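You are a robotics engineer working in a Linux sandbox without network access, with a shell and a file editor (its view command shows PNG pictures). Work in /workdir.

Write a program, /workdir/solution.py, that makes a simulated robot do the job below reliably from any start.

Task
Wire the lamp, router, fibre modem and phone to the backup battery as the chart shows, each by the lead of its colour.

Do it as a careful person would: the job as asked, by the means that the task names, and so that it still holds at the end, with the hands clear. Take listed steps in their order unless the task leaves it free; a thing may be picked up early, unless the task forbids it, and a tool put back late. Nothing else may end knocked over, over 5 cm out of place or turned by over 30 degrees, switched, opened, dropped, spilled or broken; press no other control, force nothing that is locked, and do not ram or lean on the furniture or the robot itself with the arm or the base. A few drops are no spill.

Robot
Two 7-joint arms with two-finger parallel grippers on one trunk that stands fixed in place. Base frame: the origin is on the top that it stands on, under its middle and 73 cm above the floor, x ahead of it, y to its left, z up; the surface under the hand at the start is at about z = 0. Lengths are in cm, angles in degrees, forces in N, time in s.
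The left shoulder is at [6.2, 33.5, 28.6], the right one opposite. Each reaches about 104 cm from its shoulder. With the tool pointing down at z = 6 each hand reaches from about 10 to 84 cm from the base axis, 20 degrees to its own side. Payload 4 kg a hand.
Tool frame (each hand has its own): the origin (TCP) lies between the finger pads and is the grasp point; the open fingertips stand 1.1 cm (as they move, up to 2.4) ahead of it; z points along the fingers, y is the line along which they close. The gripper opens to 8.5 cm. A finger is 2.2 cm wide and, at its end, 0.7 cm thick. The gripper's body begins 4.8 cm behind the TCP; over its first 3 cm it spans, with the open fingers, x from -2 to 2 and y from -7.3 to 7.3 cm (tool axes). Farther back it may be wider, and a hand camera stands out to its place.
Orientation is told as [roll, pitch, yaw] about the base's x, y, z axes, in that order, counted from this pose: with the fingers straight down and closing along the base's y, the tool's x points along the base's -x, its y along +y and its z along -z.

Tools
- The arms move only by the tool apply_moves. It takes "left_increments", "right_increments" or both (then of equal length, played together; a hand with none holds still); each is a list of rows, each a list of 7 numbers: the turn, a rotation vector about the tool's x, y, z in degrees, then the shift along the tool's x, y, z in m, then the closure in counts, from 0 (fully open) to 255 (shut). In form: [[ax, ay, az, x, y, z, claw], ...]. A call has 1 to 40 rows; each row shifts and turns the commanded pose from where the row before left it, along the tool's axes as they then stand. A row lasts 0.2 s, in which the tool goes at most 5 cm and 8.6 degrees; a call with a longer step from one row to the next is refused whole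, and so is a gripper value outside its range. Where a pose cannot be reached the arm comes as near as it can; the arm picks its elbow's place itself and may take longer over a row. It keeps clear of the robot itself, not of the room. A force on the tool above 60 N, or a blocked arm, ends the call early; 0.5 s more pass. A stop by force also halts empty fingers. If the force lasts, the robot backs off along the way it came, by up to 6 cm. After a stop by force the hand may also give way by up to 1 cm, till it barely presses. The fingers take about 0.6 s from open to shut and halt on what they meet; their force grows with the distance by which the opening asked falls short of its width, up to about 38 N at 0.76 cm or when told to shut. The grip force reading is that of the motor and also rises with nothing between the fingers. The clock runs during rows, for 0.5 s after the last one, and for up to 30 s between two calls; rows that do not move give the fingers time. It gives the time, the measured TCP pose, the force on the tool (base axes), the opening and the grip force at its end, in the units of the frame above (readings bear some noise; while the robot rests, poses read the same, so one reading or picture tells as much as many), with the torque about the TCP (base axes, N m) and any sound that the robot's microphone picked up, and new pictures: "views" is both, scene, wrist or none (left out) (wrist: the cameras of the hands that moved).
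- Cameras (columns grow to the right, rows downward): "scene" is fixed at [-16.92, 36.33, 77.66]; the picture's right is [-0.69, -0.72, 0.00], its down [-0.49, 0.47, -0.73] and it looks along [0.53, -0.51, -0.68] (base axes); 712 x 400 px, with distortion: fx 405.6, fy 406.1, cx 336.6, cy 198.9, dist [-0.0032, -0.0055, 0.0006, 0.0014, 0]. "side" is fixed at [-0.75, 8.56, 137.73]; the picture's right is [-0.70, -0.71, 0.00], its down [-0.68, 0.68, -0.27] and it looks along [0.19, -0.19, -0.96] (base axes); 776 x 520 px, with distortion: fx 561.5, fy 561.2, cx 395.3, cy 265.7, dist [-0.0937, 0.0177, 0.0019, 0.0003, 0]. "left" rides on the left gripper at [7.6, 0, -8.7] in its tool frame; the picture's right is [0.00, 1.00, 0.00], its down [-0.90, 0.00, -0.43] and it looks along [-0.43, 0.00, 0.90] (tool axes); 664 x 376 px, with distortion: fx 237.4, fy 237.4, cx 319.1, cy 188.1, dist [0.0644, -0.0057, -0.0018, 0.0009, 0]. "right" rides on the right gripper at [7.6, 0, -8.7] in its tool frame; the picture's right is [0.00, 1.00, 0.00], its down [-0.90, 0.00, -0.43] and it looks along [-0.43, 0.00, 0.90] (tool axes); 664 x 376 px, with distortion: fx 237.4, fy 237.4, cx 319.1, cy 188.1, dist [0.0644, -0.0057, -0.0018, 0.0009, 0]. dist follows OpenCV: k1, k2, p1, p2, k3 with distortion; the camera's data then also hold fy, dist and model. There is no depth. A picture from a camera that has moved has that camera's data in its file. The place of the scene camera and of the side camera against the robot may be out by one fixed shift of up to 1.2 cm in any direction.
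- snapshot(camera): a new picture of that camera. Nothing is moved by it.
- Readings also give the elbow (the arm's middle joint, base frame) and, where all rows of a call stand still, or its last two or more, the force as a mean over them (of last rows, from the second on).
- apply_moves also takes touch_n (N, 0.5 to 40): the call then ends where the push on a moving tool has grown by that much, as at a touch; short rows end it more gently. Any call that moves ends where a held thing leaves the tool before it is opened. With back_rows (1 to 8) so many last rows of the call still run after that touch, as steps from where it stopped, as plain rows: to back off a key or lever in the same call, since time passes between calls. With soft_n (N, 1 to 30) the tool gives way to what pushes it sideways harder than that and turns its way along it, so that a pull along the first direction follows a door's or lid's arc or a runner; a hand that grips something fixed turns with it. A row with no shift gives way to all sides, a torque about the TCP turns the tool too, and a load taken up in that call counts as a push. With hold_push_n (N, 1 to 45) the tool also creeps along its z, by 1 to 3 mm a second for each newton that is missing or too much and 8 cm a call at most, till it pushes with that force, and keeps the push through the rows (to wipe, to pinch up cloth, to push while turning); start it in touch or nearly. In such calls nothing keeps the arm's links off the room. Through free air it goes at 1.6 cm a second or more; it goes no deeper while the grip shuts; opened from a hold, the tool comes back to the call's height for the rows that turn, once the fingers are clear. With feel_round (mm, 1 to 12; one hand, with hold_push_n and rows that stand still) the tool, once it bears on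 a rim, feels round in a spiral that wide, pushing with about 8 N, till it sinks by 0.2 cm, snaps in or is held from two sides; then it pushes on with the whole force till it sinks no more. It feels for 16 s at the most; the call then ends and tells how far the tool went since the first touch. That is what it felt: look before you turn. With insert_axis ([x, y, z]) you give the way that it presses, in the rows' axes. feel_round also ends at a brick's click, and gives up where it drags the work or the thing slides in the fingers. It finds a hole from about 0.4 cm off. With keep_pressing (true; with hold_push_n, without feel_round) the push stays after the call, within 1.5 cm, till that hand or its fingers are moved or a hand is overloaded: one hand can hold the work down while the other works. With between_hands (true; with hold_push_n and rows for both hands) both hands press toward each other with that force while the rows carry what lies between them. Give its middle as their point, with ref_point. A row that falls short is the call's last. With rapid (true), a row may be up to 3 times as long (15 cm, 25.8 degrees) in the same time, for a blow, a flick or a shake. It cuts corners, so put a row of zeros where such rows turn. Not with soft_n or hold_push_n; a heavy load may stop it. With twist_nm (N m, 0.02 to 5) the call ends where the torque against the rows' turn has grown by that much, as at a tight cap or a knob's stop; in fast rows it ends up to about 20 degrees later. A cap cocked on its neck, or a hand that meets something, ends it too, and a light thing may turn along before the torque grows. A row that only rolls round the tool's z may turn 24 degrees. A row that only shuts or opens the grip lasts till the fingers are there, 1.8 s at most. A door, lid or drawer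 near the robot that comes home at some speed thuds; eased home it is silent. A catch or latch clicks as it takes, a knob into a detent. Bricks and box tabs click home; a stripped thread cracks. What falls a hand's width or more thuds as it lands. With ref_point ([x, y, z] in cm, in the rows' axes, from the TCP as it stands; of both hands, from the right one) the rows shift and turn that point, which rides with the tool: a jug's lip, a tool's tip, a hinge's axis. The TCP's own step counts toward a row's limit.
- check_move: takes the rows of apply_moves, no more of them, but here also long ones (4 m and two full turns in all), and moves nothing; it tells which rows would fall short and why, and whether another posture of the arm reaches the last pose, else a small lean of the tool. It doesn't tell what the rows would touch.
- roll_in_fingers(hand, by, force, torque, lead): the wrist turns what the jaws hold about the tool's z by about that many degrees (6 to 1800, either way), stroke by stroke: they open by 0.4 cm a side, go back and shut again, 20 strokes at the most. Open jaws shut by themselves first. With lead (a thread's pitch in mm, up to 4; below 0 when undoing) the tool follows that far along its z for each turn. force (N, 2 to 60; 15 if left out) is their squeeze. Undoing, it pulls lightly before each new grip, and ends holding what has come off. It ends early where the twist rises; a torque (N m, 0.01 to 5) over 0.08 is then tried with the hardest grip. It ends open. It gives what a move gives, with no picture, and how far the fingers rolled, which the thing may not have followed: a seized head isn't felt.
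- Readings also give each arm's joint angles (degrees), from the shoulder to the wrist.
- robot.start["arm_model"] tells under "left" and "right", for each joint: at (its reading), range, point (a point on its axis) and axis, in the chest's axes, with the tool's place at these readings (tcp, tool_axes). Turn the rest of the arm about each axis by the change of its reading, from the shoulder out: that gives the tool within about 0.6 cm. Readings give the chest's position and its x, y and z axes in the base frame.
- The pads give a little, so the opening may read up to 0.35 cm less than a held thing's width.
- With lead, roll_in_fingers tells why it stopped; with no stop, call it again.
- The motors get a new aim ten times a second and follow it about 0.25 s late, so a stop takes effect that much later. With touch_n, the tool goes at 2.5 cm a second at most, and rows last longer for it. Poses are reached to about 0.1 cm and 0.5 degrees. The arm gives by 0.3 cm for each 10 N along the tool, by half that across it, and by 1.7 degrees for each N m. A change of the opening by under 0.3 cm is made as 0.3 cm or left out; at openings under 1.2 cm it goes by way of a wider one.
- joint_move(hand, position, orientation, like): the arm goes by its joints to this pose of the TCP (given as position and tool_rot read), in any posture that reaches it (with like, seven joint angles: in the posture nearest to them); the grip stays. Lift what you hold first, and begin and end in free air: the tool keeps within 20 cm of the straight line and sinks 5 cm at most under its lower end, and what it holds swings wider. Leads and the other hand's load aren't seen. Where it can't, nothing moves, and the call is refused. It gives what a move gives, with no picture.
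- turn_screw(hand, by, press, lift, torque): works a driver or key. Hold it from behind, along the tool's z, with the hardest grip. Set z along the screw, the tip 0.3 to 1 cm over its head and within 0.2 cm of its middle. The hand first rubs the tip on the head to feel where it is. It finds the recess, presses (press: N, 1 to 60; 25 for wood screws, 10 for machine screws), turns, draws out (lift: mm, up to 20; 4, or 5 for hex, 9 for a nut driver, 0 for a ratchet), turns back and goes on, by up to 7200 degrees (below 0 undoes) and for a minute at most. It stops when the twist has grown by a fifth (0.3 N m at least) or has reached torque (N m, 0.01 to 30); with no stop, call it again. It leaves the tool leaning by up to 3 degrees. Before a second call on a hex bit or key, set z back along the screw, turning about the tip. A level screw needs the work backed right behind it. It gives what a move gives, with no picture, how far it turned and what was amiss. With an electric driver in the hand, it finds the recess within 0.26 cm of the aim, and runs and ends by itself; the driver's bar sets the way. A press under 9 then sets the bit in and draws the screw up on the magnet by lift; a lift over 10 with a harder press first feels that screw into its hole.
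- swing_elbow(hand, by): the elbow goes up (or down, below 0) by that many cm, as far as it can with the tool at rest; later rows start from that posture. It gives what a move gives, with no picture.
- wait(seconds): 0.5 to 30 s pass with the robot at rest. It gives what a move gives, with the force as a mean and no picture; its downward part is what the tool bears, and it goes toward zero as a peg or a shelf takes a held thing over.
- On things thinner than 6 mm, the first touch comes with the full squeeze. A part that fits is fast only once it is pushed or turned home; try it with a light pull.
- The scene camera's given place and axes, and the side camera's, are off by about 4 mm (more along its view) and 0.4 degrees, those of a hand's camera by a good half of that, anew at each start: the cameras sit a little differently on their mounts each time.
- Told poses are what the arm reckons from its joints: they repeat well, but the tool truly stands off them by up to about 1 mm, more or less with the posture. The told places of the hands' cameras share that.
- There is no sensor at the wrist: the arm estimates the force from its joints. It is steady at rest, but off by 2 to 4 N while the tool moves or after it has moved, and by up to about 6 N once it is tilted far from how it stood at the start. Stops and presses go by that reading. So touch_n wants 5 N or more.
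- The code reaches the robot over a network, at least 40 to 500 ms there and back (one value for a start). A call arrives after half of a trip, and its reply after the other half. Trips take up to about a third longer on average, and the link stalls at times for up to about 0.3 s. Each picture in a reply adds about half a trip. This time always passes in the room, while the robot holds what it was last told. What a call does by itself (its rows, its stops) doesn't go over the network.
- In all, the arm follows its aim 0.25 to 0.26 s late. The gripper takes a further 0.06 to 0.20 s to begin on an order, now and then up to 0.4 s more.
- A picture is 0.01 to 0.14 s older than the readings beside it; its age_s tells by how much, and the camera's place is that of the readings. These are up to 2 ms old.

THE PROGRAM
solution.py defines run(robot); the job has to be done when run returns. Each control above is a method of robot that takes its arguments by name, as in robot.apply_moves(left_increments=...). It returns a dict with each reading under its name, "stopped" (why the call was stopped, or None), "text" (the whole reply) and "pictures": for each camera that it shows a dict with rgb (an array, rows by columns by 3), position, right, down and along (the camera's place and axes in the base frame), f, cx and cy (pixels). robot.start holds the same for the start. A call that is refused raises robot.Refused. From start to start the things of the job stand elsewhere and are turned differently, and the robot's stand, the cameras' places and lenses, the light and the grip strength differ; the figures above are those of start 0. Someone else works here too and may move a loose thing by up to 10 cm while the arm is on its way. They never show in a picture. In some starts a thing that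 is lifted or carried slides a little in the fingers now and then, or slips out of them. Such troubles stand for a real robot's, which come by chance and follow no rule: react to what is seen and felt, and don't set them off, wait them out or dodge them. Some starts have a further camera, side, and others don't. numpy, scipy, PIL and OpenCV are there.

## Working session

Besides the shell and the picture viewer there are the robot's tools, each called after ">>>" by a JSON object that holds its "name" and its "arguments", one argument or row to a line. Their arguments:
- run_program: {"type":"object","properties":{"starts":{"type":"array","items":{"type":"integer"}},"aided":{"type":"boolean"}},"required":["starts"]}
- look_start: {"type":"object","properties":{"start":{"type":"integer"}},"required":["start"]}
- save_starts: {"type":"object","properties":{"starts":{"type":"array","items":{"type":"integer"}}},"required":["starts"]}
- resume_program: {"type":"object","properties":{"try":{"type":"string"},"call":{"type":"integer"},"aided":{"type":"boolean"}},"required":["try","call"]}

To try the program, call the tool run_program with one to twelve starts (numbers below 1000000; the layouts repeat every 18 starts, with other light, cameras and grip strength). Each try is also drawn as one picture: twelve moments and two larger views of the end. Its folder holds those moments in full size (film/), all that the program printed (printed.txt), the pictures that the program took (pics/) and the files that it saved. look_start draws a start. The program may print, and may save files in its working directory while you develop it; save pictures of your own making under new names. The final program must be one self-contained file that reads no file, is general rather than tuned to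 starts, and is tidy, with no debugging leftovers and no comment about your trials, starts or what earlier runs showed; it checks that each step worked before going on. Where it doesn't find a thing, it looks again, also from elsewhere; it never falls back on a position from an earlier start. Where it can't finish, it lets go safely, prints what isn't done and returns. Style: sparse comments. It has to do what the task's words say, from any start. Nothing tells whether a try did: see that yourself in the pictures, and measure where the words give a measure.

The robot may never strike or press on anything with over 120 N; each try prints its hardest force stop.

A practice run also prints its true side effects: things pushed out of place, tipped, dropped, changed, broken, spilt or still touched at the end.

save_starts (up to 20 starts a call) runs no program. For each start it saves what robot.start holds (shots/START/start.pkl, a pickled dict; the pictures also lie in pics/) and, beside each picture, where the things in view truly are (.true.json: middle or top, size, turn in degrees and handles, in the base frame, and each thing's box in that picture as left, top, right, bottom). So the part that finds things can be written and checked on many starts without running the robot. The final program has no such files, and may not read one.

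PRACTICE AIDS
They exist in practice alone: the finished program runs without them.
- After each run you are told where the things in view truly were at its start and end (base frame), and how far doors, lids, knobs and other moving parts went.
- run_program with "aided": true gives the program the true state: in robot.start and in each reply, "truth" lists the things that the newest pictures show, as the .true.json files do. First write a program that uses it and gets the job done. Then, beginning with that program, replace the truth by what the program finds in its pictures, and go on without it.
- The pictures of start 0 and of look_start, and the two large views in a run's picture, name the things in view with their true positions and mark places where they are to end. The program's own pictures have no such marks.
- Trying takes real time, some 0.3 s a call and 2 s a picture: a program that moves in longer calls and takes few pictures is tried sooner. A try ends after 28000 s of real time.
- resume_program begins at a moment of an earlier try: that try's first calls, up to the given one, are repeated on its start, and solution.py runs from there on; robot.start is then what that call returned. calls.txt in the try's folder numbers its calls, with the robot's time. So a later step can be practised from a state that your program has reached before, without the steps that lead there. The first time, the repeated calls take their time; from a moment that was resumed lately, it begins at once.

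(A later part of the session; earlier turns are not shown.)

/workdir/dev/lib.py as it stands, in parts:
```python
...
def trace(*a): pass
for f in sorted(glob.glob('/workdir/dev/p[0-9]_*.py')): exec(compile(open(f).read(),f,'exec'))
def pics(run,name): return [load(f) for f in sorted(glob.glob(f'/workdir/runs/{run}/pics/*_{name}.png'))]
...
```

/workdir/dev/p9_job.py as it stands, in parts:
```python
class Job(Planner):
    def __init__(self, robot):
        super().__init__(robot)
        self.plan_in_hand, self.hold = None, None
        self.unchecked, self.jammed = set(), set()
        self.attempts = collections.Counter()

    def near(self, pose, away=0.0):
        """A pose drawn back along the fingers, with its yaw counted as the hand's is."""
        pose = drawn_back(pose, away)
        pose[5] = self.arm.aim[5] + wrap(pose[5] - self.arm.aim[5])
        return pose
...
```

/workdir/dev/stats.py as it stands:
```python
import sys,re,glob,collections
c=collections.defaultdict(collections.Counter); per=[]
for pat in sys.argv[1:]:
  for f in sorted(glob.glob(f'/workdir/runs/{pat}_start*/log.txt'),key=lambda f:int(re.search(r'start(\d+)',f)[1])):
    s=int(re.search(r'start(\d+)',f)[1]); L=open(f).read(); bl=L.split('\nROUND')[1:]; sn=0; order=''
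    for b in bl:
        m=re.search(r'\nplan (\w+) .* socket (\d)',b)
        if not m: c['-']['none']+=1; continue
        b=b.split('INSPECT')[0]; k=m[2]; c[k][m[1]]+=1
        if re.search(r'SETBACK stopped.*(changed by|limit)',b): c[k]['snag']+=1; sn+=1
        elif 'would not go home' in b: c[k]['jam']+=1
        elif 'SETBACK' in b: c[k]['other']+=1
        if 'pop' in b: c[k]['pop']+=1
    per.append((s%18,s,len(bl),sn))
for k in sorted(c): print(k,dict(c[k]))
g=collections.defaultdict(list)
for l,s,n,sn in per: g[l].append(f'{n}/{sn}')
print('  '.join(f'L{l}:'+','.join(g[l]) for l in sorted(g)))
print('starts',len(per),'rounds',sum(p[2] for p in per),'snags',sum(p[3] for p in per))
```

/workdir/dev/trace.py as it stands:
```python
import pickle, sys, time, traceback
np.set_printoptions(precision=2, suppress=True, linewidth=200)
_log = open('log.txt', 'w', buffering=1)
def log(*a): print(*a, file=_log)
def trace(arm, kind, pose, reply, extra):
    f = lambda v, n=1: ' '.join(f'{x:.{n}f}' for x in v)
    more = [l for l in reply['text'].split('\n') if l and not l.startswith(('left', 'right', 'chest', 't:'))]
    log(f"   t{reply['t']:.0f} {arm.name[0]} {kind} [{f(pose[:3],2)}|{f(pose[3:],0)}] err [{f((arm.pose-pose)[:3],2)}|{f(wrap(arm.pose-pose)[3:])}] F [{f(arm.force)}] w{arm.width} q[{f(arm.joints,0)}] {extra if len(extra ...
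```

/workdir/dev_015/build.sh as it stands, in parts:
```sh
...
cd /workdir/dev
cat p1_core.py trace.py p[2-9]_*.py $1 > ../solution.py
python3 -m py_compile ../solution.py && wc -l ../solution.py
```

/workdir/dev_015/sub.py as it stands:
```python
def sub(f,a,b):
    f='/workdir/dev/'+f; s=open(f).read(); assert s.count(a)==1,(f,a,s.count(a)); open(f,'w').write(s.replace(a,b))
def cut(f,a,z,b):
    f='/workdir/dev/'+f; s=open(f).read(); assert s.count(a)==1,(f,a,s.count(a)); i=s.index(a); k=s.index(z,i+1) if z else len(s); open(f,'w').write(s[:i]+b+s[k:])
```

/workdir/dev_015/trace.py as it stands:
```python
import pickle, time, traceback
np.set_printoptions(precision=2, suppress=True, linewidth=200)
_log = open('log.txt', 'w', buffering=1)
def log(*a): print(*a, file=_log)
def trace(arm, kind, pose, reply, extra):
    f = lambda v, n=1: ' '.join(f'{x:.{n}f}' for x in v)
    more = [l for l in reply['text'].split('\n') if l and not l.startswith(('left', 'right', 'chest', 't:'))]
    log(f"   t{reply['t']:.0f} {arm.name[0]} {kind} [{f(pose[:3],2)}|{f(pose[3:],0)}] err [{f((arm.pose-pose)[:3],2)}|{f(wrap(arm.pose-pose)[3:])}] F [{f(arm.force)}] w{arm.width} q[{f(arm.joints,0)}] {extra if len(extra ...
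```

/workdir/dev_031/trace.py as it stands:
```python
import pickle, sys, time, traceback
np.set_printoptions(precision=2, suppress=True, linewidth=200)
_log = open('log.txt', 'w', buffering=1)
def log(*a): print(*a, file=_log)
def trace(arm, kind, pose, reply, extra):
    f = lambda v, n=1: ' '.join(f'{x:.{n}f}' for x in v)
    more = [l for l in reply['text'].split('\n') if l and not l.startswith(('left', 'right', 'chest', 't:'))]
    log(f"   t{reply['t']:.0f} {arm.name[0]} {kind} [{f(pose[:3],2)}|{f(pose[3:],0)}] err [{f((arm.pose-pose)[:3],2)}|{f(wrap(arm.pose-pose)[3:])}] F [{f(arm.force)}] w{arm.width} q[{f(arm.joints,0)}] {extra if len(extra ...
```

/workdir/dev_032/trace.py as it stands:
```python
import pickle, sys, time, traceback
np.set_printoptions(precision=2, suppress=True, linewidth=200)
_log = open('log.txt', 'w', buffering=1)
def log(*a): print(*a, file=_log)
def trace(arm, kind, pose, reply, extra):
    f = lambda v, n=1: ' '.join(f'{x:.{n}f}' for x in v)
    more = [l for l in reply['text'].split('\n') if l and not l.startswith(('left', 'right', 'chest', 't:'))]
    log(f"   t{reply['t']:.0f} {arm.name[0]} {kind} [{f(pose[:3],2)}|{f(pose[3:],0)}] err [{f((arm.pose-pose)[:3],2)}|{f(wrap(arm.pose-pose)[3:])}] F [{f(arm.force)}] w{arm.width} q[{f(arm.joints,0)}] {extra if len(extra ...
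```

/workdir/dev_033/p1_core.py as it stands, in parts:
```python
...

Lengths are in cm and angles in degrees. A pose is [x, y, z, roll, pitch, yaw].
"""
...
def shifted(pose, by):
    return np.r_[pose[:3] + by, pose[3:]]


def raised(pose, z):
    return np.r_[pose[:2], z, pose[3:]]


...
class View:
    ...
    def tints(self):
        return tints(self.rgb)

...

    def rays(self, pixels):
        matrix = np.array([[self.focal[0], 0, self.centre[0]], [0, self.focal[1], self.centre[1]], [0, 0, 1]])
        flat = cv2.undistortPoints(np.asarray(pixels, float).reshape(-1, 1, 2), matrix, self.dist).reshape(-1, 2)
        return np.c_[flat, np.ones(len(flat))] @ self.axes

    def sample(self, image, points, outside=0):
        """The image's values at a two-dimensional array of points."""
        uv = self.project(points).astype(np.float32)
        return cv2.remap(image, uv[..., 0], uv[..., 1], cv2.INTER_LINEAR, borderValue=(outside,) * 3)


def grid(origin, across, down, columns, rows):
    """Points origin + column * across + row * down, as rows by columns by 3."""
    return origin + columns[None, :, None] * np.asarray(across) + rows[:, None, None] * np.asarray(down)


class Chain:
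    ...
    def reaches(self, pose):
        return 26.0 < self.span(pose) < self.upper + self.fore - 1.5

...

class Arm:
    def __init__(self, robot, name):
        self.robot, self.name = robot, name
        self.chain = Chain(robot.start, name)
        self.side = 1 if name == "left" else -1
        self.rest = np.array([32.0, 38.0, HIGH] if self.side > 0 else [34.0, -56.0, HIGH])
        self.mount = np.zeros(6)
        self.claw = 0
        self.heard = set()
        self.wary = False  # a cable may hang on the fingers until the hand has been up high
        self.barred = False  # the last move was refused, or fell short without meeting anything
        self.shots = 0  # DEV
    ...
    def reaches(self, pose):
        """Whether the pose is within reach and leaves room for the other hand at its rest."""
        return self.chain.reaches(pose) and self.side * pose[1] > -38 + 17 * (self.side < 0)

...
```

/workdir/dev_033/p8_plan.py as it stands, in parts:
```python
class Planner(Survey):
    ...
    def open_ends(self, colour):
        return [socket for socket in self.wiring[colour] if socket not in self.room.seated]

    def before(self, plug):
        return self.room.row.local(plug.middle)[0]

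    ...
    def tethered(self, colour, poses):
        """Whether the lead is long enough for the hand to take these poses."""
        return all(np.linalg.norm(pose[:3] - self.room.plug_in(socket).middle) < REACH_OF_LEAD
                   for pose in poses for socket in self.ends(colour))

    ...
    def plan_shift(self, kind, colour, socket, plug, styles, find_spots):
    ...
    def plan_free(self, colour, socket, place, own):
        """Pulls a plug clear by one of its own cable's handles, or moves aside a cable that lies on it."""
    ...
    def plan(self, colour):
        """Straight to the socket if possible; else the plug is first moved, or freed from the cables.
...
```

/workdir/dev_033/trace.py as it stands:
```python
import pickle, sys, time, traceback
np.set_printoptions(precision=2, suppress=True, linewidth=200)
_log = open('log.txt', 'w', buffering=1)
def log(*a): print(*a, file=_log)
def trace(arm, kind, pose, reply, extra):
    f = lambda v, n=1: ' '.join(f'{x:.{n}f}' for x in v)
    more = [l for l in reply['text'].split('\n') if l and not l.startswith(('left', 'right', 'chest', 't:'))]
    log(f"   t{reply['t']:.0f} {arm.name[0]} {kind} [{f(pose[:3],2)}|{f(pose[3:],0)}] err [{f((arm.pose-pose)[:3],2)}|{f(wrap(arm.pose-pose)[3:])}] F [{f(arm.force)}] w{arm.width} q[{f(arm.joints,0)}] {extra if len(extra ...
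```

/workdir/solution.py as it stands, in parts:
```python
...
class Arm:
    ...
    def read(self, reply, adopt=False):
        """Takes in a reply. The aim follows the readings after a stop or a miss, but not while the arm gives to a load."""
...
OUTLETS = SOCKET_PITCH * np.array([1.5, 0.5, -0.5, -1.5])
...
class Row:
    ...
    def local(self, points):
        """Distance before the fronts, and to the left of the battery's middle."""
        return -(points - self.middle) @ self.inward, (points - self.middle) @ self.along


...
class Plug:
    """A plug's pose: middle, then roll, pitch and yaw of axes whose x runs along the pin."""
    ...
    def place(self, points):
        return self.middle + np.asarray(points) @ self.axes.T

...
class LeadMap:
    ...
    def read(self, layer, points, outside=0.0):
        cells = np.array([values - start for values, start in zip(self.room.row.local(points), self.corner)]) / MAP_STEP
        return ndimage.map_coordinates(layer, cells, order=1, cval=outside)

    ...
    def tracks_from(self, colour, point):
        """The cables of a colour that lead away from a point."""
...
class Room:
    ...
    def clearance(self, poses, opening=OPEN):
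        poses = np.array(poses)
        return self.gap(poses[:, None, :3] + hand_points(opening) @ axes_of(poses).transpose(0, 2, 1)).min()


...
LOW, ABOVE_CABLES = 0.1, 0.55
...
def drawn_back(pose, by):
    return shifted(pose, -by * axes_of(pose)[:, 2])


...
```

>>> {"name": "run_program", "arguments": {
  "starts": [73,75,76,78,62,64,66,68,69,70]
}}

```text
start 73: the program ran to its end; ended at 1181 s after 425 calls; force stops 0; side effects: none; picture: runs/033_start73/film.png
truly, at the start (base frame, cm): yellow lead middle [26.5, -38.5, 0.4]; yellow plug middle [31.0, -21.8, 0.8], turned -108.0 degrees; yellow plug middle [35.1, -25.0, 0.8], turned -97.0 degrees; red lead middle [26.9, 13.4, 0.3]; red plug middle [19.1, -1.2, 0.8], turned 132.0 degrees; red plug middle [23.9, -3.1, 0.8], turned 84.0 degrees; blue lead middle [30.6, 27.0, 0.4]; blue plug middle [31.3, 10.5, 0.8], turned -67.0 degrees; blue plug middle [36.4, 11.2, 0.8], turned 106.0 degrees; green lead middle [25.7, -35.3, 0.4]; green plug middle [20.6, -19.6, 0.8], turned 146.0 degrees; green plug middle [25.8, -18.6, 0.8], turned 152.0 degrees
truly, at the end (base frame, cm): yellow lead middle [29.0, 7.1, 1.3]; yellow plug middle [40.0, 29.5, 3.5], turned 21.0 degrees; yellow plug middle [40.0, -15.0, 3.5], turned -19.0 degrees; red lead middle [26.0, 6.7, 1.2]; red plug middle [40.0, -5.0, 3.5], turned -84.0 degrees; red plug middle [40.0, 14.0, 3.5], turned -161.0 degrees; blue lead middle [29.0, -13.6, 2.1]; blue plug middle [40.0, -28.5, 3.5], turned -125.0 degrees; blue plug middle [40.0, 0.0, 3.5], turned 109.0 degrees; green lead middle [25.9, -27.0, 1.2]; green plug middle [40.0, -10.0, 3.5], turned -79.0 degrees; green plug middle [40.0, -43.5, 3.5], turned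 -39.0 degrees
All four leads are plugged in.

start 75: the program ran to its end; ended at 934 s after 355 calls; force stops 0; side effects: none; picture: runs/033_start75/film.png
truly, at the start (base frame, cm): yellow lead middle [33.0, -29.0, 0.3]; yellow plug middle [36.6, -12.6, 0.8], turned 159.0 degrees; yellow plug middle [41.4, -14.6, 0.8], turned 65.0 degrees; red lead middle [22.7, 27.1, 0.3]; red plug middle [26.0, 10.7, 0.8], turned 112.0 degrees; red plug middle [30.9, 12.5, 0.8], turned 109.0 degrees; blue lead middle [36.6, 12.6, 0.3]; blue plug middle [28.3, -0.8, 0.8], turned 60.0 degrees; blue plug middle [32.4, -4.0, 0.8], turned 63.0 degrees; green lead middle [27.0, -40.6, 0.4]; green plug middle [20.9, -24.6, 0.8], turned 94.0 degrees; green plug middle [25.6, -24.5, 0.8], turned -78.0 degrees
truly, at the end (base frame, cm): yellow lead middle [35.0, 4.7, 1.7]; yellow plug middle [45.0, 29.5, 3.5], turned 12.0 degrees; yellow plug middle [45.0, -15.0, 3.5], turned -6.0 degrees; red lead middle [29.2, 5.8, 1.1]; red plug middle [45.0, -5.0, 3.5], turned -154.0 degrees; red plug middle [45.0, 14.0, 3.5], turned -169.0 degrees; blue lead middle [35.3, -12.3, 1.4]; blue plug middle [45.0, -28.5, 3.5], turned 172.0 degrees; blue plug middle [45.0, 0.0, 3.5], turned -132.0 degrees; green lead middle [31.0, -27.1, 1.2]; green plug middle [45.0, -10.0, 3.5], turned 92.0 degrees; green plug middle [45.0, -43.5, 3.5], turned 8.0 degrees
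All four leads are plugged in.

start 76: the program ran to its end; ended at 1007 s after 412 calls; force stops 0; side effects: none; picture: runs/033_start76/film.png
truly, at the start (base frame, cm): yellow lead middle [35.9, -32.9, 0.3]; yellow plug middle [30.5, -17.1, 0.8], turned 127.0 degrees; yellow plug middle [35.6, -16.2, 0.8], turned 92.0 degrees; red lead middle [27.1, 22.4, 0.3]; red plug middle [19.9, 7.4, 0.8], turned 79.0 degrees; red plug middle [24.9, 5.9, 0.8], turned 75.0 degrees; blue lead middle [21.6, 9.2, 0.4]; blue plug middle [27.6, -6.2, 0.8], turned 144.0 degrees; blue plug middle [32.1, -3.5, 0.8], turned 108.0 degrees; green lead middle [17.9, -46.1, 0.3]; green plug middle [19.3, -29.4, 0.8], turned 53.0 degrees; green plug middle [24.3, -30.6, 0.8], turned 73.0 degrees
truly, at the end (base frame, cm): yellow lead middle [28.8, 2.1, 1.2]; yellow plug middle [40.0, 24.5, 3.5], turned 34.0 degrees; yellow plug middle [40.0, -20.0, 3.5], turned 53.0 degrees; red lead middle [24.7, 0.2, 1.4]; red plug middle [40.0, -10.0, 3.5], turned -90.0 degrees; red plug middle [40.0, 9.0, 3.5], turned -161.0 degrees; blue lead middle [32.2, -10.8, 2.3]; blue plug middle [40.0, -33.5, 3.5], turned 160.0 degrees; blue plug middle [40.0, -5.0, 3.5], turned -172.0 degrees; green lead middle [25.9, -31.9, 1.1]; green plug middle [40.0, -15.0, 3.5], turned 6.0 degrees; green plug middle [39.9, -48.5, 3.4], turned -38.0 degrees
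All four leads are plugged in.

start 78: the program ran to its end; ended at 1013 s after 383 calls; force stops 0; side effects: none; picture: runs/033_start78/film.png
truly, at the start (base frame, cm): yellow lead middle [31.5, -44.4, 0.3]; yellow plug middle [26.6, -28.5, 0.8], turned 126.0 degrees; yellow plug middle [31.7, -27.7, 0.8], turned 91.0 degrees; red lead middle [8.2, 14.5, 0.3]; red plug middle [14.3, -1.0, 0.8], turned 122.0 degrees; red plug middle [18.8, 1.6, 0.8], turned 119.0 degrees; blue lead middle [32.0, 8.7, 0.3]; blue plug middle [25.9, -5.8, 0.8], turned 70.0 degrees; blue plug middle [30.5, -8.3, 0.8], turned 73.0 degrees; green lead middle [17.5, -36.2, 0.3]; green plug middle [12.3, -20.4, 0.8], turned 76.0 degrees; green plug middle [17.4, -19.5, 0.8], turned 96.0 degrees
truly, at the end (base frame, cm): yellow lead middle [30.1, -0.3, 1.8]; yellow plug middle [40.0, 24.5, 3.5], turned -10.0 degrees; yellow plug middle [40.0, -20.0, 3.5], turned 33.0 degrees; red lead middle [24.2, 0.7, 1.2]; red plug middle [40.0, -10.0, 3.5], turned -127.0 degrees; red plug middle [40.0, 9.0, 3.5], turned -165.0 degrees; blue lead middle [27.3, -15.1, 1.4]; blue plug middle [40.0, -33.5, 3.5], turned 92.0 degrees; blue plug middle [40.0, -5.0, 3.5], turned -141.0 degrees; green lead middle [26.1, -32.2, 1.2]; green plug middle [40.0, -15.0, 3.5], turned 37.0 degrees; green plug middle [40.0, -48.5, 3.5], turned -64.0 degrees
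All four leads are plugged in.

start 62: the program ran to its end; ended at 1111 s after 440 calls; force stops 0; side effects: none; picture: runs/033_start62/film.png
truly, at the start (base frame, cm): yellow lead middle [27.2, -35.5, 0.3]; yellow plug middle [31.3, -19.4, 0.8], turned 103.0 degrees; yellow plug middle [36.1, -21.4, 0.8], turned 70.0 degrees; red lead middle [11.0, 13.2, 0.3]; red plug middle [17.3, -2.2, 0.8], turned 123.0 degrees; red plug middle [21.7, 0.4, 0.8], turned 120.0 degrees; blue lead middle [30.4, 11.7, 0.3]; blue plug middle [26.8, -4.6, 0.8], turned 109.0 degrees; blue plug middle [32.0, -4.9, 0.8], turned 104.0 degrees; green lead middle [27.1, -46.8, 0.4]; green plug middle [18.1, -32.9, 0.8], turned -64.0 degrees; green plug middle [22.7, -30.7, 0.8], turned -72.0 degrees
truly, at the end (base frame, cm): yellow lead middle [29.9, -0.1, 1.7]; yellow plug middle [40.0, 24.5, 3.5], turned -5.0 degrees; yellow plug middle [40.0, -20.0, 3.5], turned 29.0 degrees; red lead middle [24.2, 0.6, 1.2]; red plug middle [40.0, -10.0, 3.5], turned -154.0 degrees; red plug middle [40.0, 9.0, 3.5], turned -163.0 degrees; blue lead middle [27.4, -14.9, 1.4]; blue plug middle [40.0, -33.5, 3.5], turned 179.0 degrees; blue plug middle [40.0, -5.0, 3.5], turned -171.0 degrees; green lead middle [33.9, -35.6, 1.4]; green plug middle [40.0, -15.0, 3.5], turned -96.0 degrees; green plug middle [40.0, -48.5, 3.5], turned -159.0 degrees
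All four leads are plugged in.

start 64: the program ran to its end; ended at 871 s after 348 calls; force stops 0; side effects: none; picture: runs/033_start64/film.png
truly, at the start (base frame, cm): yellow lead middle [30.7, -25.9, 0.3]; yellow plug middle [32.5, -9.3, 0.8], turned 69.0 degrees; yellow plug middle [37.5, -10.7, 0.8], turned 82.0 degrees; red lead middle [20.1, 16.0, 0.3]; red plug middle [24.5, -0.1, 0.8], turned 116.0 degrees; red plug middle [29.2, 2.0, 0.8], turned 113.0 degrees; blue lead middle [39.1, 16.3, 0.3]; blue plug middle [34.6, 1.6, 0.8], turned 70.0 degrees; blue plug middle [39.2, -0.8, 0.8], turned 77.0 degrees; green lead middle [19.1, -40.9, 0.3]; green plug middle [24.3, -25.0, 0.8], turned 45.0 degrees; green plug middle [28.9, -27.4, 0.8], turned -116.0 degrees
truly, at the end (base frame, cm): yellow lead middle [33.8, 6.7, 1.4]; yellow plug middle [45.0, 29.5, 3.5], turned -14.0 degrees; yellow plug middle [45.0, -15.0, 3.5], turned 6.0 degrees; red lead middle [29.2, 5.5, 1.2]; red plug middle [45.0, -5.0, 3.5], turned -90.0 degrees; red plug middle [45.0, 14.0, 3.5], turned 173.0 degrees; blue lead middle [38.2, -11.6, 1.5]; blue plug middle [45.0, -28.5, 3.5], turned 177.0 degrees; blue plug middle [45.0, 0.0, 3.5], turned 137.0 degrees; green lead middle [40.3, -19.7, 3.4]; green plug middle [45.0, -10.0, 3.5], turned 1.0 degrees; green plug middle [45.0, -43.5, 3.5], turned -89.0 degrees
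All four leads are plugged in.

start 66: the program ran to its end; ended at 916 s after 383 calls; force stops 0; side effects: none; picture: runs/033_start66/film.png
truly, at the start (base frame, cm): yellow lead middle [30.1, -21.2, 0.3]; yellow plug middle [29.9, -4.1, 0.8], turned 81.0 degrees; yellow plug middle [34.4, -6.7, 0.8], turned 50.0 degrees; red lead middle [21.3, 18.5, 0.3]; red plug middle [21.7, 1.8, 0.8], turned 102.0 degrees; red plug middle [26.8, 2.7, 0.8], turned 99.0 degrees; blue lead middle [32.0, 17.9, 0.3]; blue plug middle [36.4, 1.8, 0.8], turned 137.0 degrees; blue plug middle [41.2, 4.0, 0.8], turned 132.0 degrees; green lead middle [17.5, -39.5, 0.3]; green plug middle [20.5, -23.1, 0.8], turned 47.0 degrees; green plug middle [25.4, -24.8, 0.8], turned 67.0 degrees
truly, at the end (base frame, cm): yellow lead middle [34.6, 5.2, 1.7]; yellow plug middle [45.0, 29.5, 3.5], turned 7.0 degrees; yellow plug middle [45.0, -15.0, 3.5], turned 38.0 degrees; red lead middle [29.2, 5.7, 1.2]; red plug middle [45.0, -5.0, 3.5], turned 172.0 degrees; red plug middle [45.0, 14.0, 3.5], turned 130.0 degrees; blue lead middle [32.9, -8.9, 1.6]; blue plug middle [45.0, -28.5, 3.5], turned -98.0 degrees; blue plug middle [45.0, 0.0, 3.5], turned 164.0 degrees; green lead middle [31.0, -26.9, 1.2]; green plug middle [45.0, -10.0, 3.5], turned -57.0 degrees; green plug middle [45.0, -43.5, 3.5], turned 24.0 degrees
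All four leads are plugged in.

start 68: the program ran to its end; ended at 1489 s after 519 calls; force stops 0; side effects: none; picture: runs/033_start68/film.png
truly, at the start (base frame, cm): yellow lead middle [28.4, -43.1, 0.3]; yellow plug middle [27.2, -26.5, 0.8], turned 113.0 degrees; yellow plug middle [32.4, -26.9, 0.8], turned 77.0 degrees; red lead middle [30.6, 3.9, 0.4]; red plug middle [19.5, -8.6, 0.8], turned -118.0 degrees; red plug middle [24.1, -11.4, 0.8], turned -126.0 degrees; blue lead middle [27.2, -0.3, 0.3]; blue plug middle [32.6, -16.1, 0.8], turned 114.0 degrees; blue plug middle [37.2, -13.6, 0.8], turned 98.0 degrees; green lead middle [15.1, -43.8, 0.3]; green plug middle [16.1, -27.1, 0.8], turned 54.0 degrees; green plug middle [21.2, -28.2, 0.8], turned 74.0 degrees
truly, at the end (base frame, cm): yellow lead middle [28.7, 1.4, 1.7]; yellow plug middle [40.0, 24.5, 3.5], turned -1.0 degrees; yellow plug middle [40.0, -20.0, 3.5], turned 10.0 degrees; red lead middle [24.5, 0.6, 1.2]; red plug middle [40.0, -10.0, 3.5], turned 158.0 degrees; red plug middle [40.0, 9.0, 3.5], turned 170.0 degrees; blue lead middle [28.9, -13.9, 1.6]; blue plug middle [40.0, -33.5, 3.5], turned 159.0 degrees; blue plug middle [40.0, -5.0, 3.5], turned 112.0 degrees; green lead middle [26.0, -32.4, 1.2]; green plug middle [39.9, -15.0, 3.4], turned -8.0 degrees; green plug middle [40.0, -48.5, 3.5], turned -55.0 degrees
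All four leads are plugged in.

start 69: the program ran to its end; ended at 878 s after 352 calls; force stops 0; side effects: none; picture: runs/033_start69/film.png
truly, at the start (base frame, cm): yellow lead middle [40.3, -25.8, 0.3]; yellow plug middle [37.0, -9.4, 0.8], turned 120.0 degrees; yellow plug middle [42.2, -9.2, 0.8], turned 85.0 degrees; red lead middle [20.9, 9.9, 0.3]; red plug middle [23.2, -6.7, 0.8], turned 109.0 degrees; red plug middle [28.1, -5.2, 0.8], turned 106.0 degrees; blue lead middle [35.5, 17.4, 0.3]; blue plug middle [28.7, 2.1, 0.8], turned 97.0 degrees; blue plug middle [33.7, 0.8, 0.8], turned 92.0 degrees; green lead middle [20.1, -35.9, 0.3]; green plug middle [20.8, -19.2, 0.8], turned 56.0 degrees; green plug middle [25.9, -20.2, 0.8], turned 75.0 degrees
truly, at the end (base frame, cm): yellow lead middle [34.7, 5.0, 1.7]; yellow plug middle [45.0, 29.5, 3.5], turned -1.0 degrees; yellow plug middle [45.0, -15.0, 3.4], turned -4.0 degrees; red lead middle [29.2, 5.6, 1.2]; red plug middle [45.0, -5.0, 3.5], turned -166.0 degrees; red plug middle [45.0, 14.0, 3.5], turned 178.0 degrees; blue lead middle [32.5, -9.6, 1.4]; blue plug middle [45.0, -28.5, 3.5], turned 159.0 degrees; blue plug middle [45.0, 0.0, 3.5], turned 177.0 degrees; green lead middle [31.0, -27.1, 1.2]; green plug middle [45.0, -10.0, 3.5], turned 31.0 degrees; green plug middle [45.0, -43.5, 3.5], turned 5.0 degrees
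All four leads are plugged in.

start 70: the program ran to its end; ended at 837 s after 354 calls; force stops 0; side effects: none; picture: runs/033_start70/film.png
truly, at the start (base frame, cm): yellow lead middle [39.6, -22.9, 0.3]; yellow plug middle [34.6, -7.0, 0.8], turned 126.0 degrees; yellow plug middle [39.7, -6.2, 0.8], turned 91.0 degrees; red lead middle [20.3, 14.2, 0.3]; red plug middle [21.9, -2.4, 0.8], turned 106.0 degrees; red plug middle [26.9, -1.1, 0.8], turned 103.0 degrees; blue lead middle [37.6, 21.5, 0.3]; blue plug middle [33.3, 5.4, 0.8], turned 106.0 degrees; blue plug middle [38.5, 4.8, 0.8], turned 101.0 degrees; green lead middle [27.9, -25.4, 0.3]; green plug middle [17.1, -12.7, 0.8], turned 98.0 degrees; green plug middle [21.6, -10.0, 0.8], turned 118.0 degrees
truly, at the end (base frame, cm): yellow lead middle [34.7, 5.0, 1.8]; yellow plug middle [45.0, 29.5, 3.5], turned 27.0 degrees; yellow plug middle [45.0, -15.0, 3.5], turned 4.0 degrees; red lead middle [29.2, 5.6, 1.2]; red plug middle [45.0, -5.0, 3.5], turned 131.0 degrees; red plug middle [45.0, 14.0, 3.5], turned 179.0 degrees; blue lead middle [32.5, -9.7, 1.5]; blue plug middle [45.0, -28.5, 3.5], turned -98.0 degrees; blue plug middle [45.0, 0.0, 3.5], turned 120.0 degrees; green lead middle [34.3, -29.7, 2.0]; green plug middle [45.0, -10.0, 3.5], turned 173.0 degrees; green plug middle [45.0, -43.5, 3.5], turned 7.0 degrees
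All four leads are plugged in.
```

```bash
cd /workdir; python3 dev/stats.py 033 | tail -2; python3 dev/rep.py 033 -b | grep -v '^$' | cut -c1-100
```

```text
L1:11/0  L3:8/0  L4:10/0  L6:9/0  L8:11/0  L10:8/0  L12:9/0  L14:16/0  L15:8/0  L16:8/0
starts 10 rounds 98 snags 0
== start 62 L 8 [] t 1111 All four leads are plugged in.
Y3 B0 
2 G7 move L (23,-30,115) l0^
G7 R5 Y4 
6 G2 tug R (17,-36,149) l30
7 G2 move R (13,-42,128) l30
G2 B6 R1 
== start 64 L 10 [] t 870 All four leads are plugged in.
B0 Y3 R5 G2 Y4 G7 B6 R1 
== start 66 L 12 [] t 916 All four leads are plugged in.
B0 P40:.22* Y3 R5 G2 Y4 G7 
6 B6 direct R (37,1,-34) l11^ !! stopped in row 2 (right hand): the held thing left the tool; the co
B6 R1 
== start 68 L 14 [] t 1489 All four leads are plugged in.
B0 Y3 R5 
3 G7 move L (21,-28,78) l0^
4 G7 move L (20,-22,78) l0
G7 Y4 
7 G2 tug R (13,-42,80) l30b14 !! the fingers did not close on the green lead alone 
8 G2 tug R (12,-45,70) l30b14 !! the fingers did not close on the green lead alone 
9 G2 tug R (11,-47,78) l30
10 G2 move L (17,-33,91) l-15b24
G2 
12 B6 direct R (33,-16,-65) l8^ !! a finger met something beside the blue plug  !! shake off
13 B6 tug L (31,-12,-66) l-15b14T
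B6 R1 
== start 69 L 15 [] t 878 All four leads are plugged in.
Y3 B0 P28:-.42 P40:.11* R5 G7 Y4 P40:.08* G2 B6 R1 
== start 70 L 16 [] t 837 All four leads are plugged in.
Y3 B0 R5 G7 Y4 G2 B6 R1 
== start 73 L 1 [] t 1180 All four leads are plugged in.
B0 Y3 G7 R5 
4 Y4 direct L (31,-20,28) l8^ !! stopped in row 2 (left hand): the held thing left the tool; the com
Y4 G2 
7 B6 direct L (34,11,-8) l11^ !! a finger met something beside the blue plug 
8 B6 direct L (34,11,-16) l11^ !! the blue plug slid in the fingers 
B6 R1 
== start 75 L 3 [] t 933 All four leads are plugged in.
Y3 B0 R5 G7 Y4 G2 B6 R1 
== start 76 L 4 [] t 1007 All four leads are plugged in.
Y3 B0 
2 R5 direct R (25,6,-106) l11^ !! the red plug slid in the fingers 
R5 G7 Y4 
6 G2 move L (19,-29,73) l15T
G2 B6 R1 
== start 78 L 6 [] t 1013 All four leads are plugged in.
Y3 B0 R5 G7 Y4 
5 G2 move L (12,-20,90) l0b14T
G2 B6 R1 
```

```bash
cd /workdir; rm -rf dev_033; mkdir dev_033; cp dev/p*.py dev/trace.py dev_033/; cat > dev/final.py <<'E'
import glob,re,ast,collections,py_compile
text=''.join(open(f).read() for f in sorted(glob.glob('/workdir/dev/p[0-9]_*.py')))
lines=[l for l in text.split('\n') if not l.endswith('# DEV')]
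text='\n'.join(lines).rstrip('\n')+'\n'
text=re.sub(r'\n{3,}(?= )','\n\n',text)
text=re.sub(r'\n{4,}','\n\n\n',text)
open('/workdir/solution.py','w').write(text)
py_compile.compile('/workdir/solution.py',doraise=True)
tree=ast.parse(text)
loads=collections.Counter(n.id for n in ast.walk(tree) if isinstance(n,ast.Name) and isinstance(n.ctx,ast.Load))
attrs=collections.Counter(n.attr for n in ast.walk(tree) if isinstance(n,ast.Attribute) and isinstance(n.ctx,ast.Load))
import builtins
defined=set(dir(builtins))
for n in ast.walk(tree):
    if isinstance(n,(ast.FunctionDef,ast.ClassDef)):
        defined.add(n.name)
        if not loads[n.name] and not attrs[n.name] and not n.name.startswith('__') and n.name!='run': print('unused def',n.name)
    if isinstance(n,ast.Name) and isinstance(n.ctx,ast.Store):
        defined.add(n.id)
    if isinstance(n,ast.arg): defined.add(n.arg)
    if isinstance(n,ast.ExceptHandler) and n.name: defined.add(n.name)
    if isinstance(n,ast.alias):
        defined.add(n.asname or n.name)
        if not loads[n.asname or n.name]: print('unused import',n.name)
    if isinstance(n,ast.Attribute) and isinstance(n.ctx,ast.Store) and not attrs[n.attr]: print('unused attr',n.attr)
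print('undefined',set(loads)-defined)
for n in tree.body:
    if isinstance(n,ast.Assign):
        for t in ast.walk(n.targets[0]):
            if isinstance(t,ast.Name) and not loads[t.id]: print('unused global',t.id)
for f in ast.walk(tree):
    if isinstance(f,ast.FunctionDef):
        ld={n.id for n in ast.walk(f) if isinstance(n,ast.Name) and isinstance(n.ctx,ast.Load)}
        st={n.id for n in ast.walk(f) if isinstance(n,ast.Name) and isinstance(n.ctx,ast.Store)}|{a.arg for a in f.args.args}
        if st-ld-{'_','self'}: print('unused in',f.name,st-ld-{'_','self'})
print(len(text.split('\n')),'lines; longest',max(map(len,text.split('\n'))),'; over 130:',sum(len(l)>130 for l in text.split('\n')))
print('leftovers',re.findall(r'.*(?:\blog\(|trace|DEV|open\(|pickle|truth|\btime\b).*',text))
E
python3 dev/final.py; awk 'length>125{print FILENAME":"FNR": "length}' solution.py | wc -l; grep -n "#" solution.py | cut -c1-170
```

```text
unused def rays
undefined set()
1605 lines; longest 145 ; over 130: 6
leftovers ['    """Kinematics of one arm, for many postures at a time."""', '    zones = np.log(zones.reshape(right.shape + zones.shape[1:]) + 10)', '    patch = np.log(patch + 25)']
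22
17:WRIST = 30.95  # from the wrist's centre to the TCP
18:HIGH = 31.0  # a TCP this high clears every device
19:OVER = 12.0  # and this high, every plug and lead
21:SNAG = 14  # a guarded move ends at this force, in N
28:TROUBLES = (Setback, ValueError, cv2.error)  # a fit or a cut-out can fail on a poor picture
211:        self.wary = False  # a cable may hang on the fingers until the hand has been up high
212:        self.barred = False  # the last move was refused, or fell short without meeting anything
279:        self.aim += 0.4 * (self.pose - self.aim)  # keeps the reckoning of the aim from drifting
379:SOCKET_PITCH = 5.0  # between the battery's four outlets
600:PLUG_HALF = np.array([1.5, 0.8, 0.8])  # of the body; the pin stands out ahead of it and the boot behind
602:LEAD = 54.0  # from the middle of one plug to that of the other
605:LYING = [1, 1, 0, 0, 0, 20]  # how far the pose of a plug that lies flat may stray in a fit
1011:TIP = 2.43  # from the TCP to the fingertips when they hold a plug
1014:LEANS = (11, 8)  # enough to keep the wrist off the devices
1015:HOME = 0.3  # a seated plug seems to stand out less than this
1019:CLOSE = 8.0  # a plug this near to the row is in the way of those to be seated
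1022:# lean and bank tilt the hand along and across the plug, turn swaps its sides, back moves it toward the boot,
1023:# floor is the fingertips' height over the table.
1104:        self.laid = {}  # by colour: the socket that a plug was on its way to, and where it was put down
1105:        self.tried = []  # ways and grips that have not brought a plug away, each with its place
1364:        plug = Plug(raised(plug.pose, max(plug.middle[2], arm.width / 2 - 0.05)))  # it may stand on an edge
```

```bash
cd /workdir; python3 - <<'E'
exec(open('/workdir/dev/sub.py').read())
cut('p1_core.py','    def rays(self, pixels):','    def sample(self','')
E
python3 dev/final.py >/dev/null; awk 'length>124{print}' solution.py
```

```text
        if np.linalg.norm(middle - view.position) < 60 and all(room.plug_in(i).outside(view, pixel) > 1 for i in room.seated):
        inside = plug.place([[x, y, 0] for x in (-1.2, 0, 1.2) for y in (-0.5, 0.5)] + [[x, 0, 0] for x in (-2, -2.6, -3.2)] * 2)
        return sum(view.sample(view.tints[colour], inside[None]).sum() - view.sample(view.tints[colour], outside[None]).sum()
    guesses = [np.r_[middle + shift * heading(yaw), 0, 0, yaw] for yaw in range(-180, 180, 15) for shift in (-0.4, 0.3, 1.0)]
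    tint = view.sample(view.tints[colour], grid(plug.place([0, 0, 0.6]), *plug.axes.T[:2], np.arange(0.2, 1.0, 0.1), offsets))
        self.tints = {colour: np.choose(best, [view.sample(view.tints[colour], points) for view in views]) for colour in COLOURS}
        return np.argmin([np.linalg.norm(points - view.position, axis=-1) + 100 * hidden(view, points) for view in self.views], 0)
            shared = 3 * sum(self.read(self.tints[other], handle.place(middle)).mean() for other in COLOURS if other != colour)
    points = [[a * x, b * y, z] for x, y, z in zip(thick, wide, depths) for a in (-1, -0.5, 0, 0.5, 1) for b in (-1, -0.6, 0.6, 1)]
                return {colour: (outlet, len(OUTLETS) + device) for colour, outlet, device in zip(COLOURS, outlets, devices)}
        return Plug(np.r_[pose[:3] + axes @ self.offset, Rotation.from_matrix(axes @ self.axes).as_euler("xyz", degrees=True)])
        elif len(plugs) == 2 and np.cross(plugs[0].axes[:, 0] + plugs[1].axes[:, 0], plugs[0].middle - plugs[1].middle)[2] > 0:
            lifted, above = [raised(shifted(pose, -row.inward * np.clip(10 - row.local(pose[:3])[0], 0, 2 + retreat)), height)
            if move > 5 and all(np.linalg.norm(place - self.room.plug_in(end).middle) < LEAD - distance - 4 for end in self.ends(colour)):
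                if plan := self.plan_shift("move", colour, socket, plug, styles, lambda: self.free_spots(colour, socket, plug)):
                            for track in self.map.tracks_from(other, place) for clutter, handle, distance in self.map.handles(other, track[:20])]
                plan = self.plan_shift("tug", held, socket, handle, PINCHES, lambda: self.tug_spots(held, handle, distance, place))
        return self.plan_free(colour, socket, plug.middle, [handle for track in tracks for handle in self.map.handles(colour, track)])
                return self.plan_free(colour, self.open_ends(colour)[0], place, self.map.handles(colour, track, LEAD - 2.5 - 0.5 * len(track)))
                or abs(wrap(plug.yaw - plan.plug.yaw)) > 25 or plan.kind == "direct" and backwards(views, colour, plug) > 0.5):
        tint = view.sample(view.tints[plan.colour], grid(handle.middle, *handle.axes.T[:2], np.arange(-1, 1.1, 0.1), offsets))
        least, most = {"move": (1.0, 2.4), "tug": (0.05, 0.6)}.get(plan.kind, (1.35, 2.4 if plan.style.floor == LOW else 1.8))
        for spot in sorted(spots, key=lambda spot: 200 * self.clutter(spot) + np.linalg.norm((spot.middle - plug.middle)[:2])):
            if (arm.reaches(pose) and self.tethered(self.plan_in_hand.colour, [pose]) and self.room.clearance([pose], 2.8) > 0.4
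        """Looks whether a socket has its plug, and presses it again, as a pull on its cable may have drawn it out a little."""
```

```bash
cd /workdir; cp solution.py /tmp/before.py; python3 - <<'E'
import glob
def wrap(line_start, marker, indent, pre='', post=''):
    """Breaks the one line that contains line_start before marker."""
    hits=[(f,l) for f in glob.glob('/workdir/dev/p[0-9]_*.py') for l in open(f).read().split('\n') if line_start in l and not l.endswith('# DEV')]
    assert len(hits)==1,(line_start,len(hits))
    f,l=hits[0]; i=l.index(marker); assert l.count(marker)==1,(marker,l)
    head,tail=l[:i].rstrip(),l[i:]
    if pre: head=head.replace(pre[0],pre[1],1); tail=post(tail)
    col=head.index(indent[0])+indent[1]
    s=open(f).read(); open(f,'w').write(s.replace(l,head+'\n'+' '*col+tail))
close=lambda t:t[:-1]+'):'
wrap('if np.linalg.norm(middle - view.position) < 60','and all(',('if',8),('if ','if ('),close)
wrap('inside = plug.place([[x, y, 0]','+ [[x, 0, 0]',('plug.place(',11))
wrap('return sum(view.sample(view.tints[colour], inside','- view.sample(',('sum(',4))
wrap('guesses = [np.r_[middle','for yaw in',('[np.r_',1))
wrap('tint = view.sample(view.tints[colour], grid(plug.place([0, 0, 0.6])','grid(',('view.sample(',12))
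wrap('self.tints = {colour: np.choose','for colour in',('{',1))
wrap('return np.argmin([np.linalg.norm(points - view.position','for view in',('[np',1))
wrap('shared = 3 * sum(','for other in',('sum(',4))
wrap('points = [[a * x, b * y, z]','for a in',('[[',1))
wrap('return {colour: (outlet, len(OUTLETS)','for colour, outlet',('{',1))
wrap('return Plug(np.r_[pose[:3] + axes @ self.offset','Rotation.from_matrix',('np.r_[',6))
wrap('elif len(plugs) == 2 and np.cross','plugs[0].middle',('np.cross(',9))
wrap('if move > 5 and all(','for end in',('all(',4))
wrap('if plan := self.plan_shift("move"','lambda',('plan_shift(',11))
wrap('for track in self.map.tracks_from(other, place)','for clutter',('for track',0))
wrap('plan = self.plan_shift("tug", held, socket','lambda',('plan_shift(',11))
wrap('return self.plan_free(colour, socket, plug.middle','[handle for',('plan_free(',10))
wrap('return self.plan_free(colour, self.open_ends(colour)[0]','self.map.handles',('plan_free(',10))
wrap('or abs(wrap(plug.yaw - plan.plug.yaw)) > 25','or plan.kind',('or abs',0))
wrap('tint = view.sample(view.tints[plan.colour]','grid(',('view.sample(',12))
wrap('for spot in sorted(spots, key=lambda spot: 200','+ np.linalg',('key=',0))
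exec(open('/workdir/dev/sub.py').read())
sub('p8_plan.py','''            lifted, above = [raised(shifted(pose, -row.inward * np.clip(10 - row.local(pose[:3])[0], 0, 2 + retreat)), height)
                             for pose in (drawn_back(start, 4), end)]''','''            lifted, above = [
                raised(shifted(pose, -row.inward * np.clip(10 - row.local(pose[:3])[0], 0, 2 + retreat)), height)
                for pose in (drawn_back(start, 4), end)]''')
sub('p9_job.py','''        least, most = {"move": (1.0, 2.4), "tug": (0.05, 0.6)}.get(plan.kind, (1.35, 2.4 if plan.style.floor == LOW else 1.8))''','''        least, most = {"move": (1.0, 2.4), "tug": (0.05, 0.6)}.get(
            plan.kind, (1.35, 2.4 if plan.style.floor == LOW else 1.8))''')
sub('p9_job.py','''            if (arm.reaches(pose) and self.tethered(self.plan_in_hand.colour, [pose]) and self.room.clearance([pose], 2.8) > 0.4
                    and arm.chain''','''            if (arm.reaches(pose) and self.tethered(self.plan_in_hand.colour, [pose])
                    and self.room.clearance([pose], 2.8) > 0.4 and arm.chain''')
sub('p9_job.py','''Looks whether a socket has its plug, and presses it again, as a pull on its cable may have drawn it out a little.''','''Looks whether a socket has its plug, and presses it again: a pull on its cable may have eased it out.''')
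sub('p9_job.py','''class Job(Planner):
''','''class Job(Planner):
    """Carries out the plans, checks each step and recovers from those that fail."""

''')
sub('p1_core.py','''class Arm:
''','''class Arm:
    """One arm with its gripper and camera; aim is the pose last asked for."""

''')
sub('p1_core.py','''Lengths are in cm and''','''The hand cameras find the sockets, read the chart and map the leads. Each plug is then gripped, carried
to its socket and pushed until it snaps in; one that can't be gripped where it lies is first pulled clear.
Lengths are in cm and''')
E
python3 dev/final.py; python3 - <<'E'
import ast
def norm(p):
    t=ast.parse(open(p).read())
    for n in ast.walk(t):
        if isinstance(n,(ast.FunctionDef,ast.ClassDef,ast.Module)) and ast.get_docstring(n): n.body=n.body[1:]
    return ast.dump(t)
print('same code:',norm('/tmp/before.py')==norm('/workdir/solution.py'))
E
sed -n '1,32p' solution.py; md5sum solution.py
```

```text
undefined set()
1629 lines; longest 124 ; over 130: 0
leftovers ['    """Kinematics of one arm, for many postures at a time."""', '    zones = np.log(zones.reshape(right.shape + zones.shape[1:]) + 10)', '    patch = np.log(patch + 25)']
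same code: True
"""Wires four devices to the backup battery as the wall chart shows.

The hand cameras find the sockets, read the chart and map the leads. Each plug is then gripped, carried
to its socket and pushed until it snaps in; one that can't be gripped where it lies is first pulled clear.
Lengths are in cm and angles in degrees. A pose is [x, y, z, roll, pitch, yaw].
"""
import collections
import functools
import itertools

import cv2
import numpy as np
from scipy import ndimage
from scipy.optimize import least_squares
from scipy.spatial.transform import Rotation

DOWN = np.diag([-1.0, 1.0, -1.0])
UP = np.array([0.0, 0.0, 1.0])
WRIST = 30.95  # from the wrist's centre to the TCP
HIGH = 31.0  # a TCP this high clears every device
OVER = 12.0  # and this high, every plug and lead
OPEN = 8.55
SNAG = 14  # a guarded move ends at this force, in N


class Setback(Exception):
    """A step did not work out."""


TROUBLES = (Setback, ValueError, cv2.error)  # a fit or a cut-out can fail on a poor picture


9cad039e75bbda5ffa735eaf15de122d  solution.py
```

```bash
cd /workdir; md5sum solution.py; wc -l solution.py; ls; ls runs | tail -20
```

```text
9cad039e75bbda5ffa735eaf15de122d  solution.py
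1628 solution.py
__pycache__
dev
dev_015
dev_031
dev_032
dev_033
pics
runs
shots
solution.py
start0
view
032_start53
032_start56
032_start61
032_start65
032_start67
032_start72
032_start77
032_start81
032_start83
032_start99
033_start62
033_start64
033_start66
033_start68
033_start69
033_start70
033_start73
033_start75
033_start76
033_start78
```

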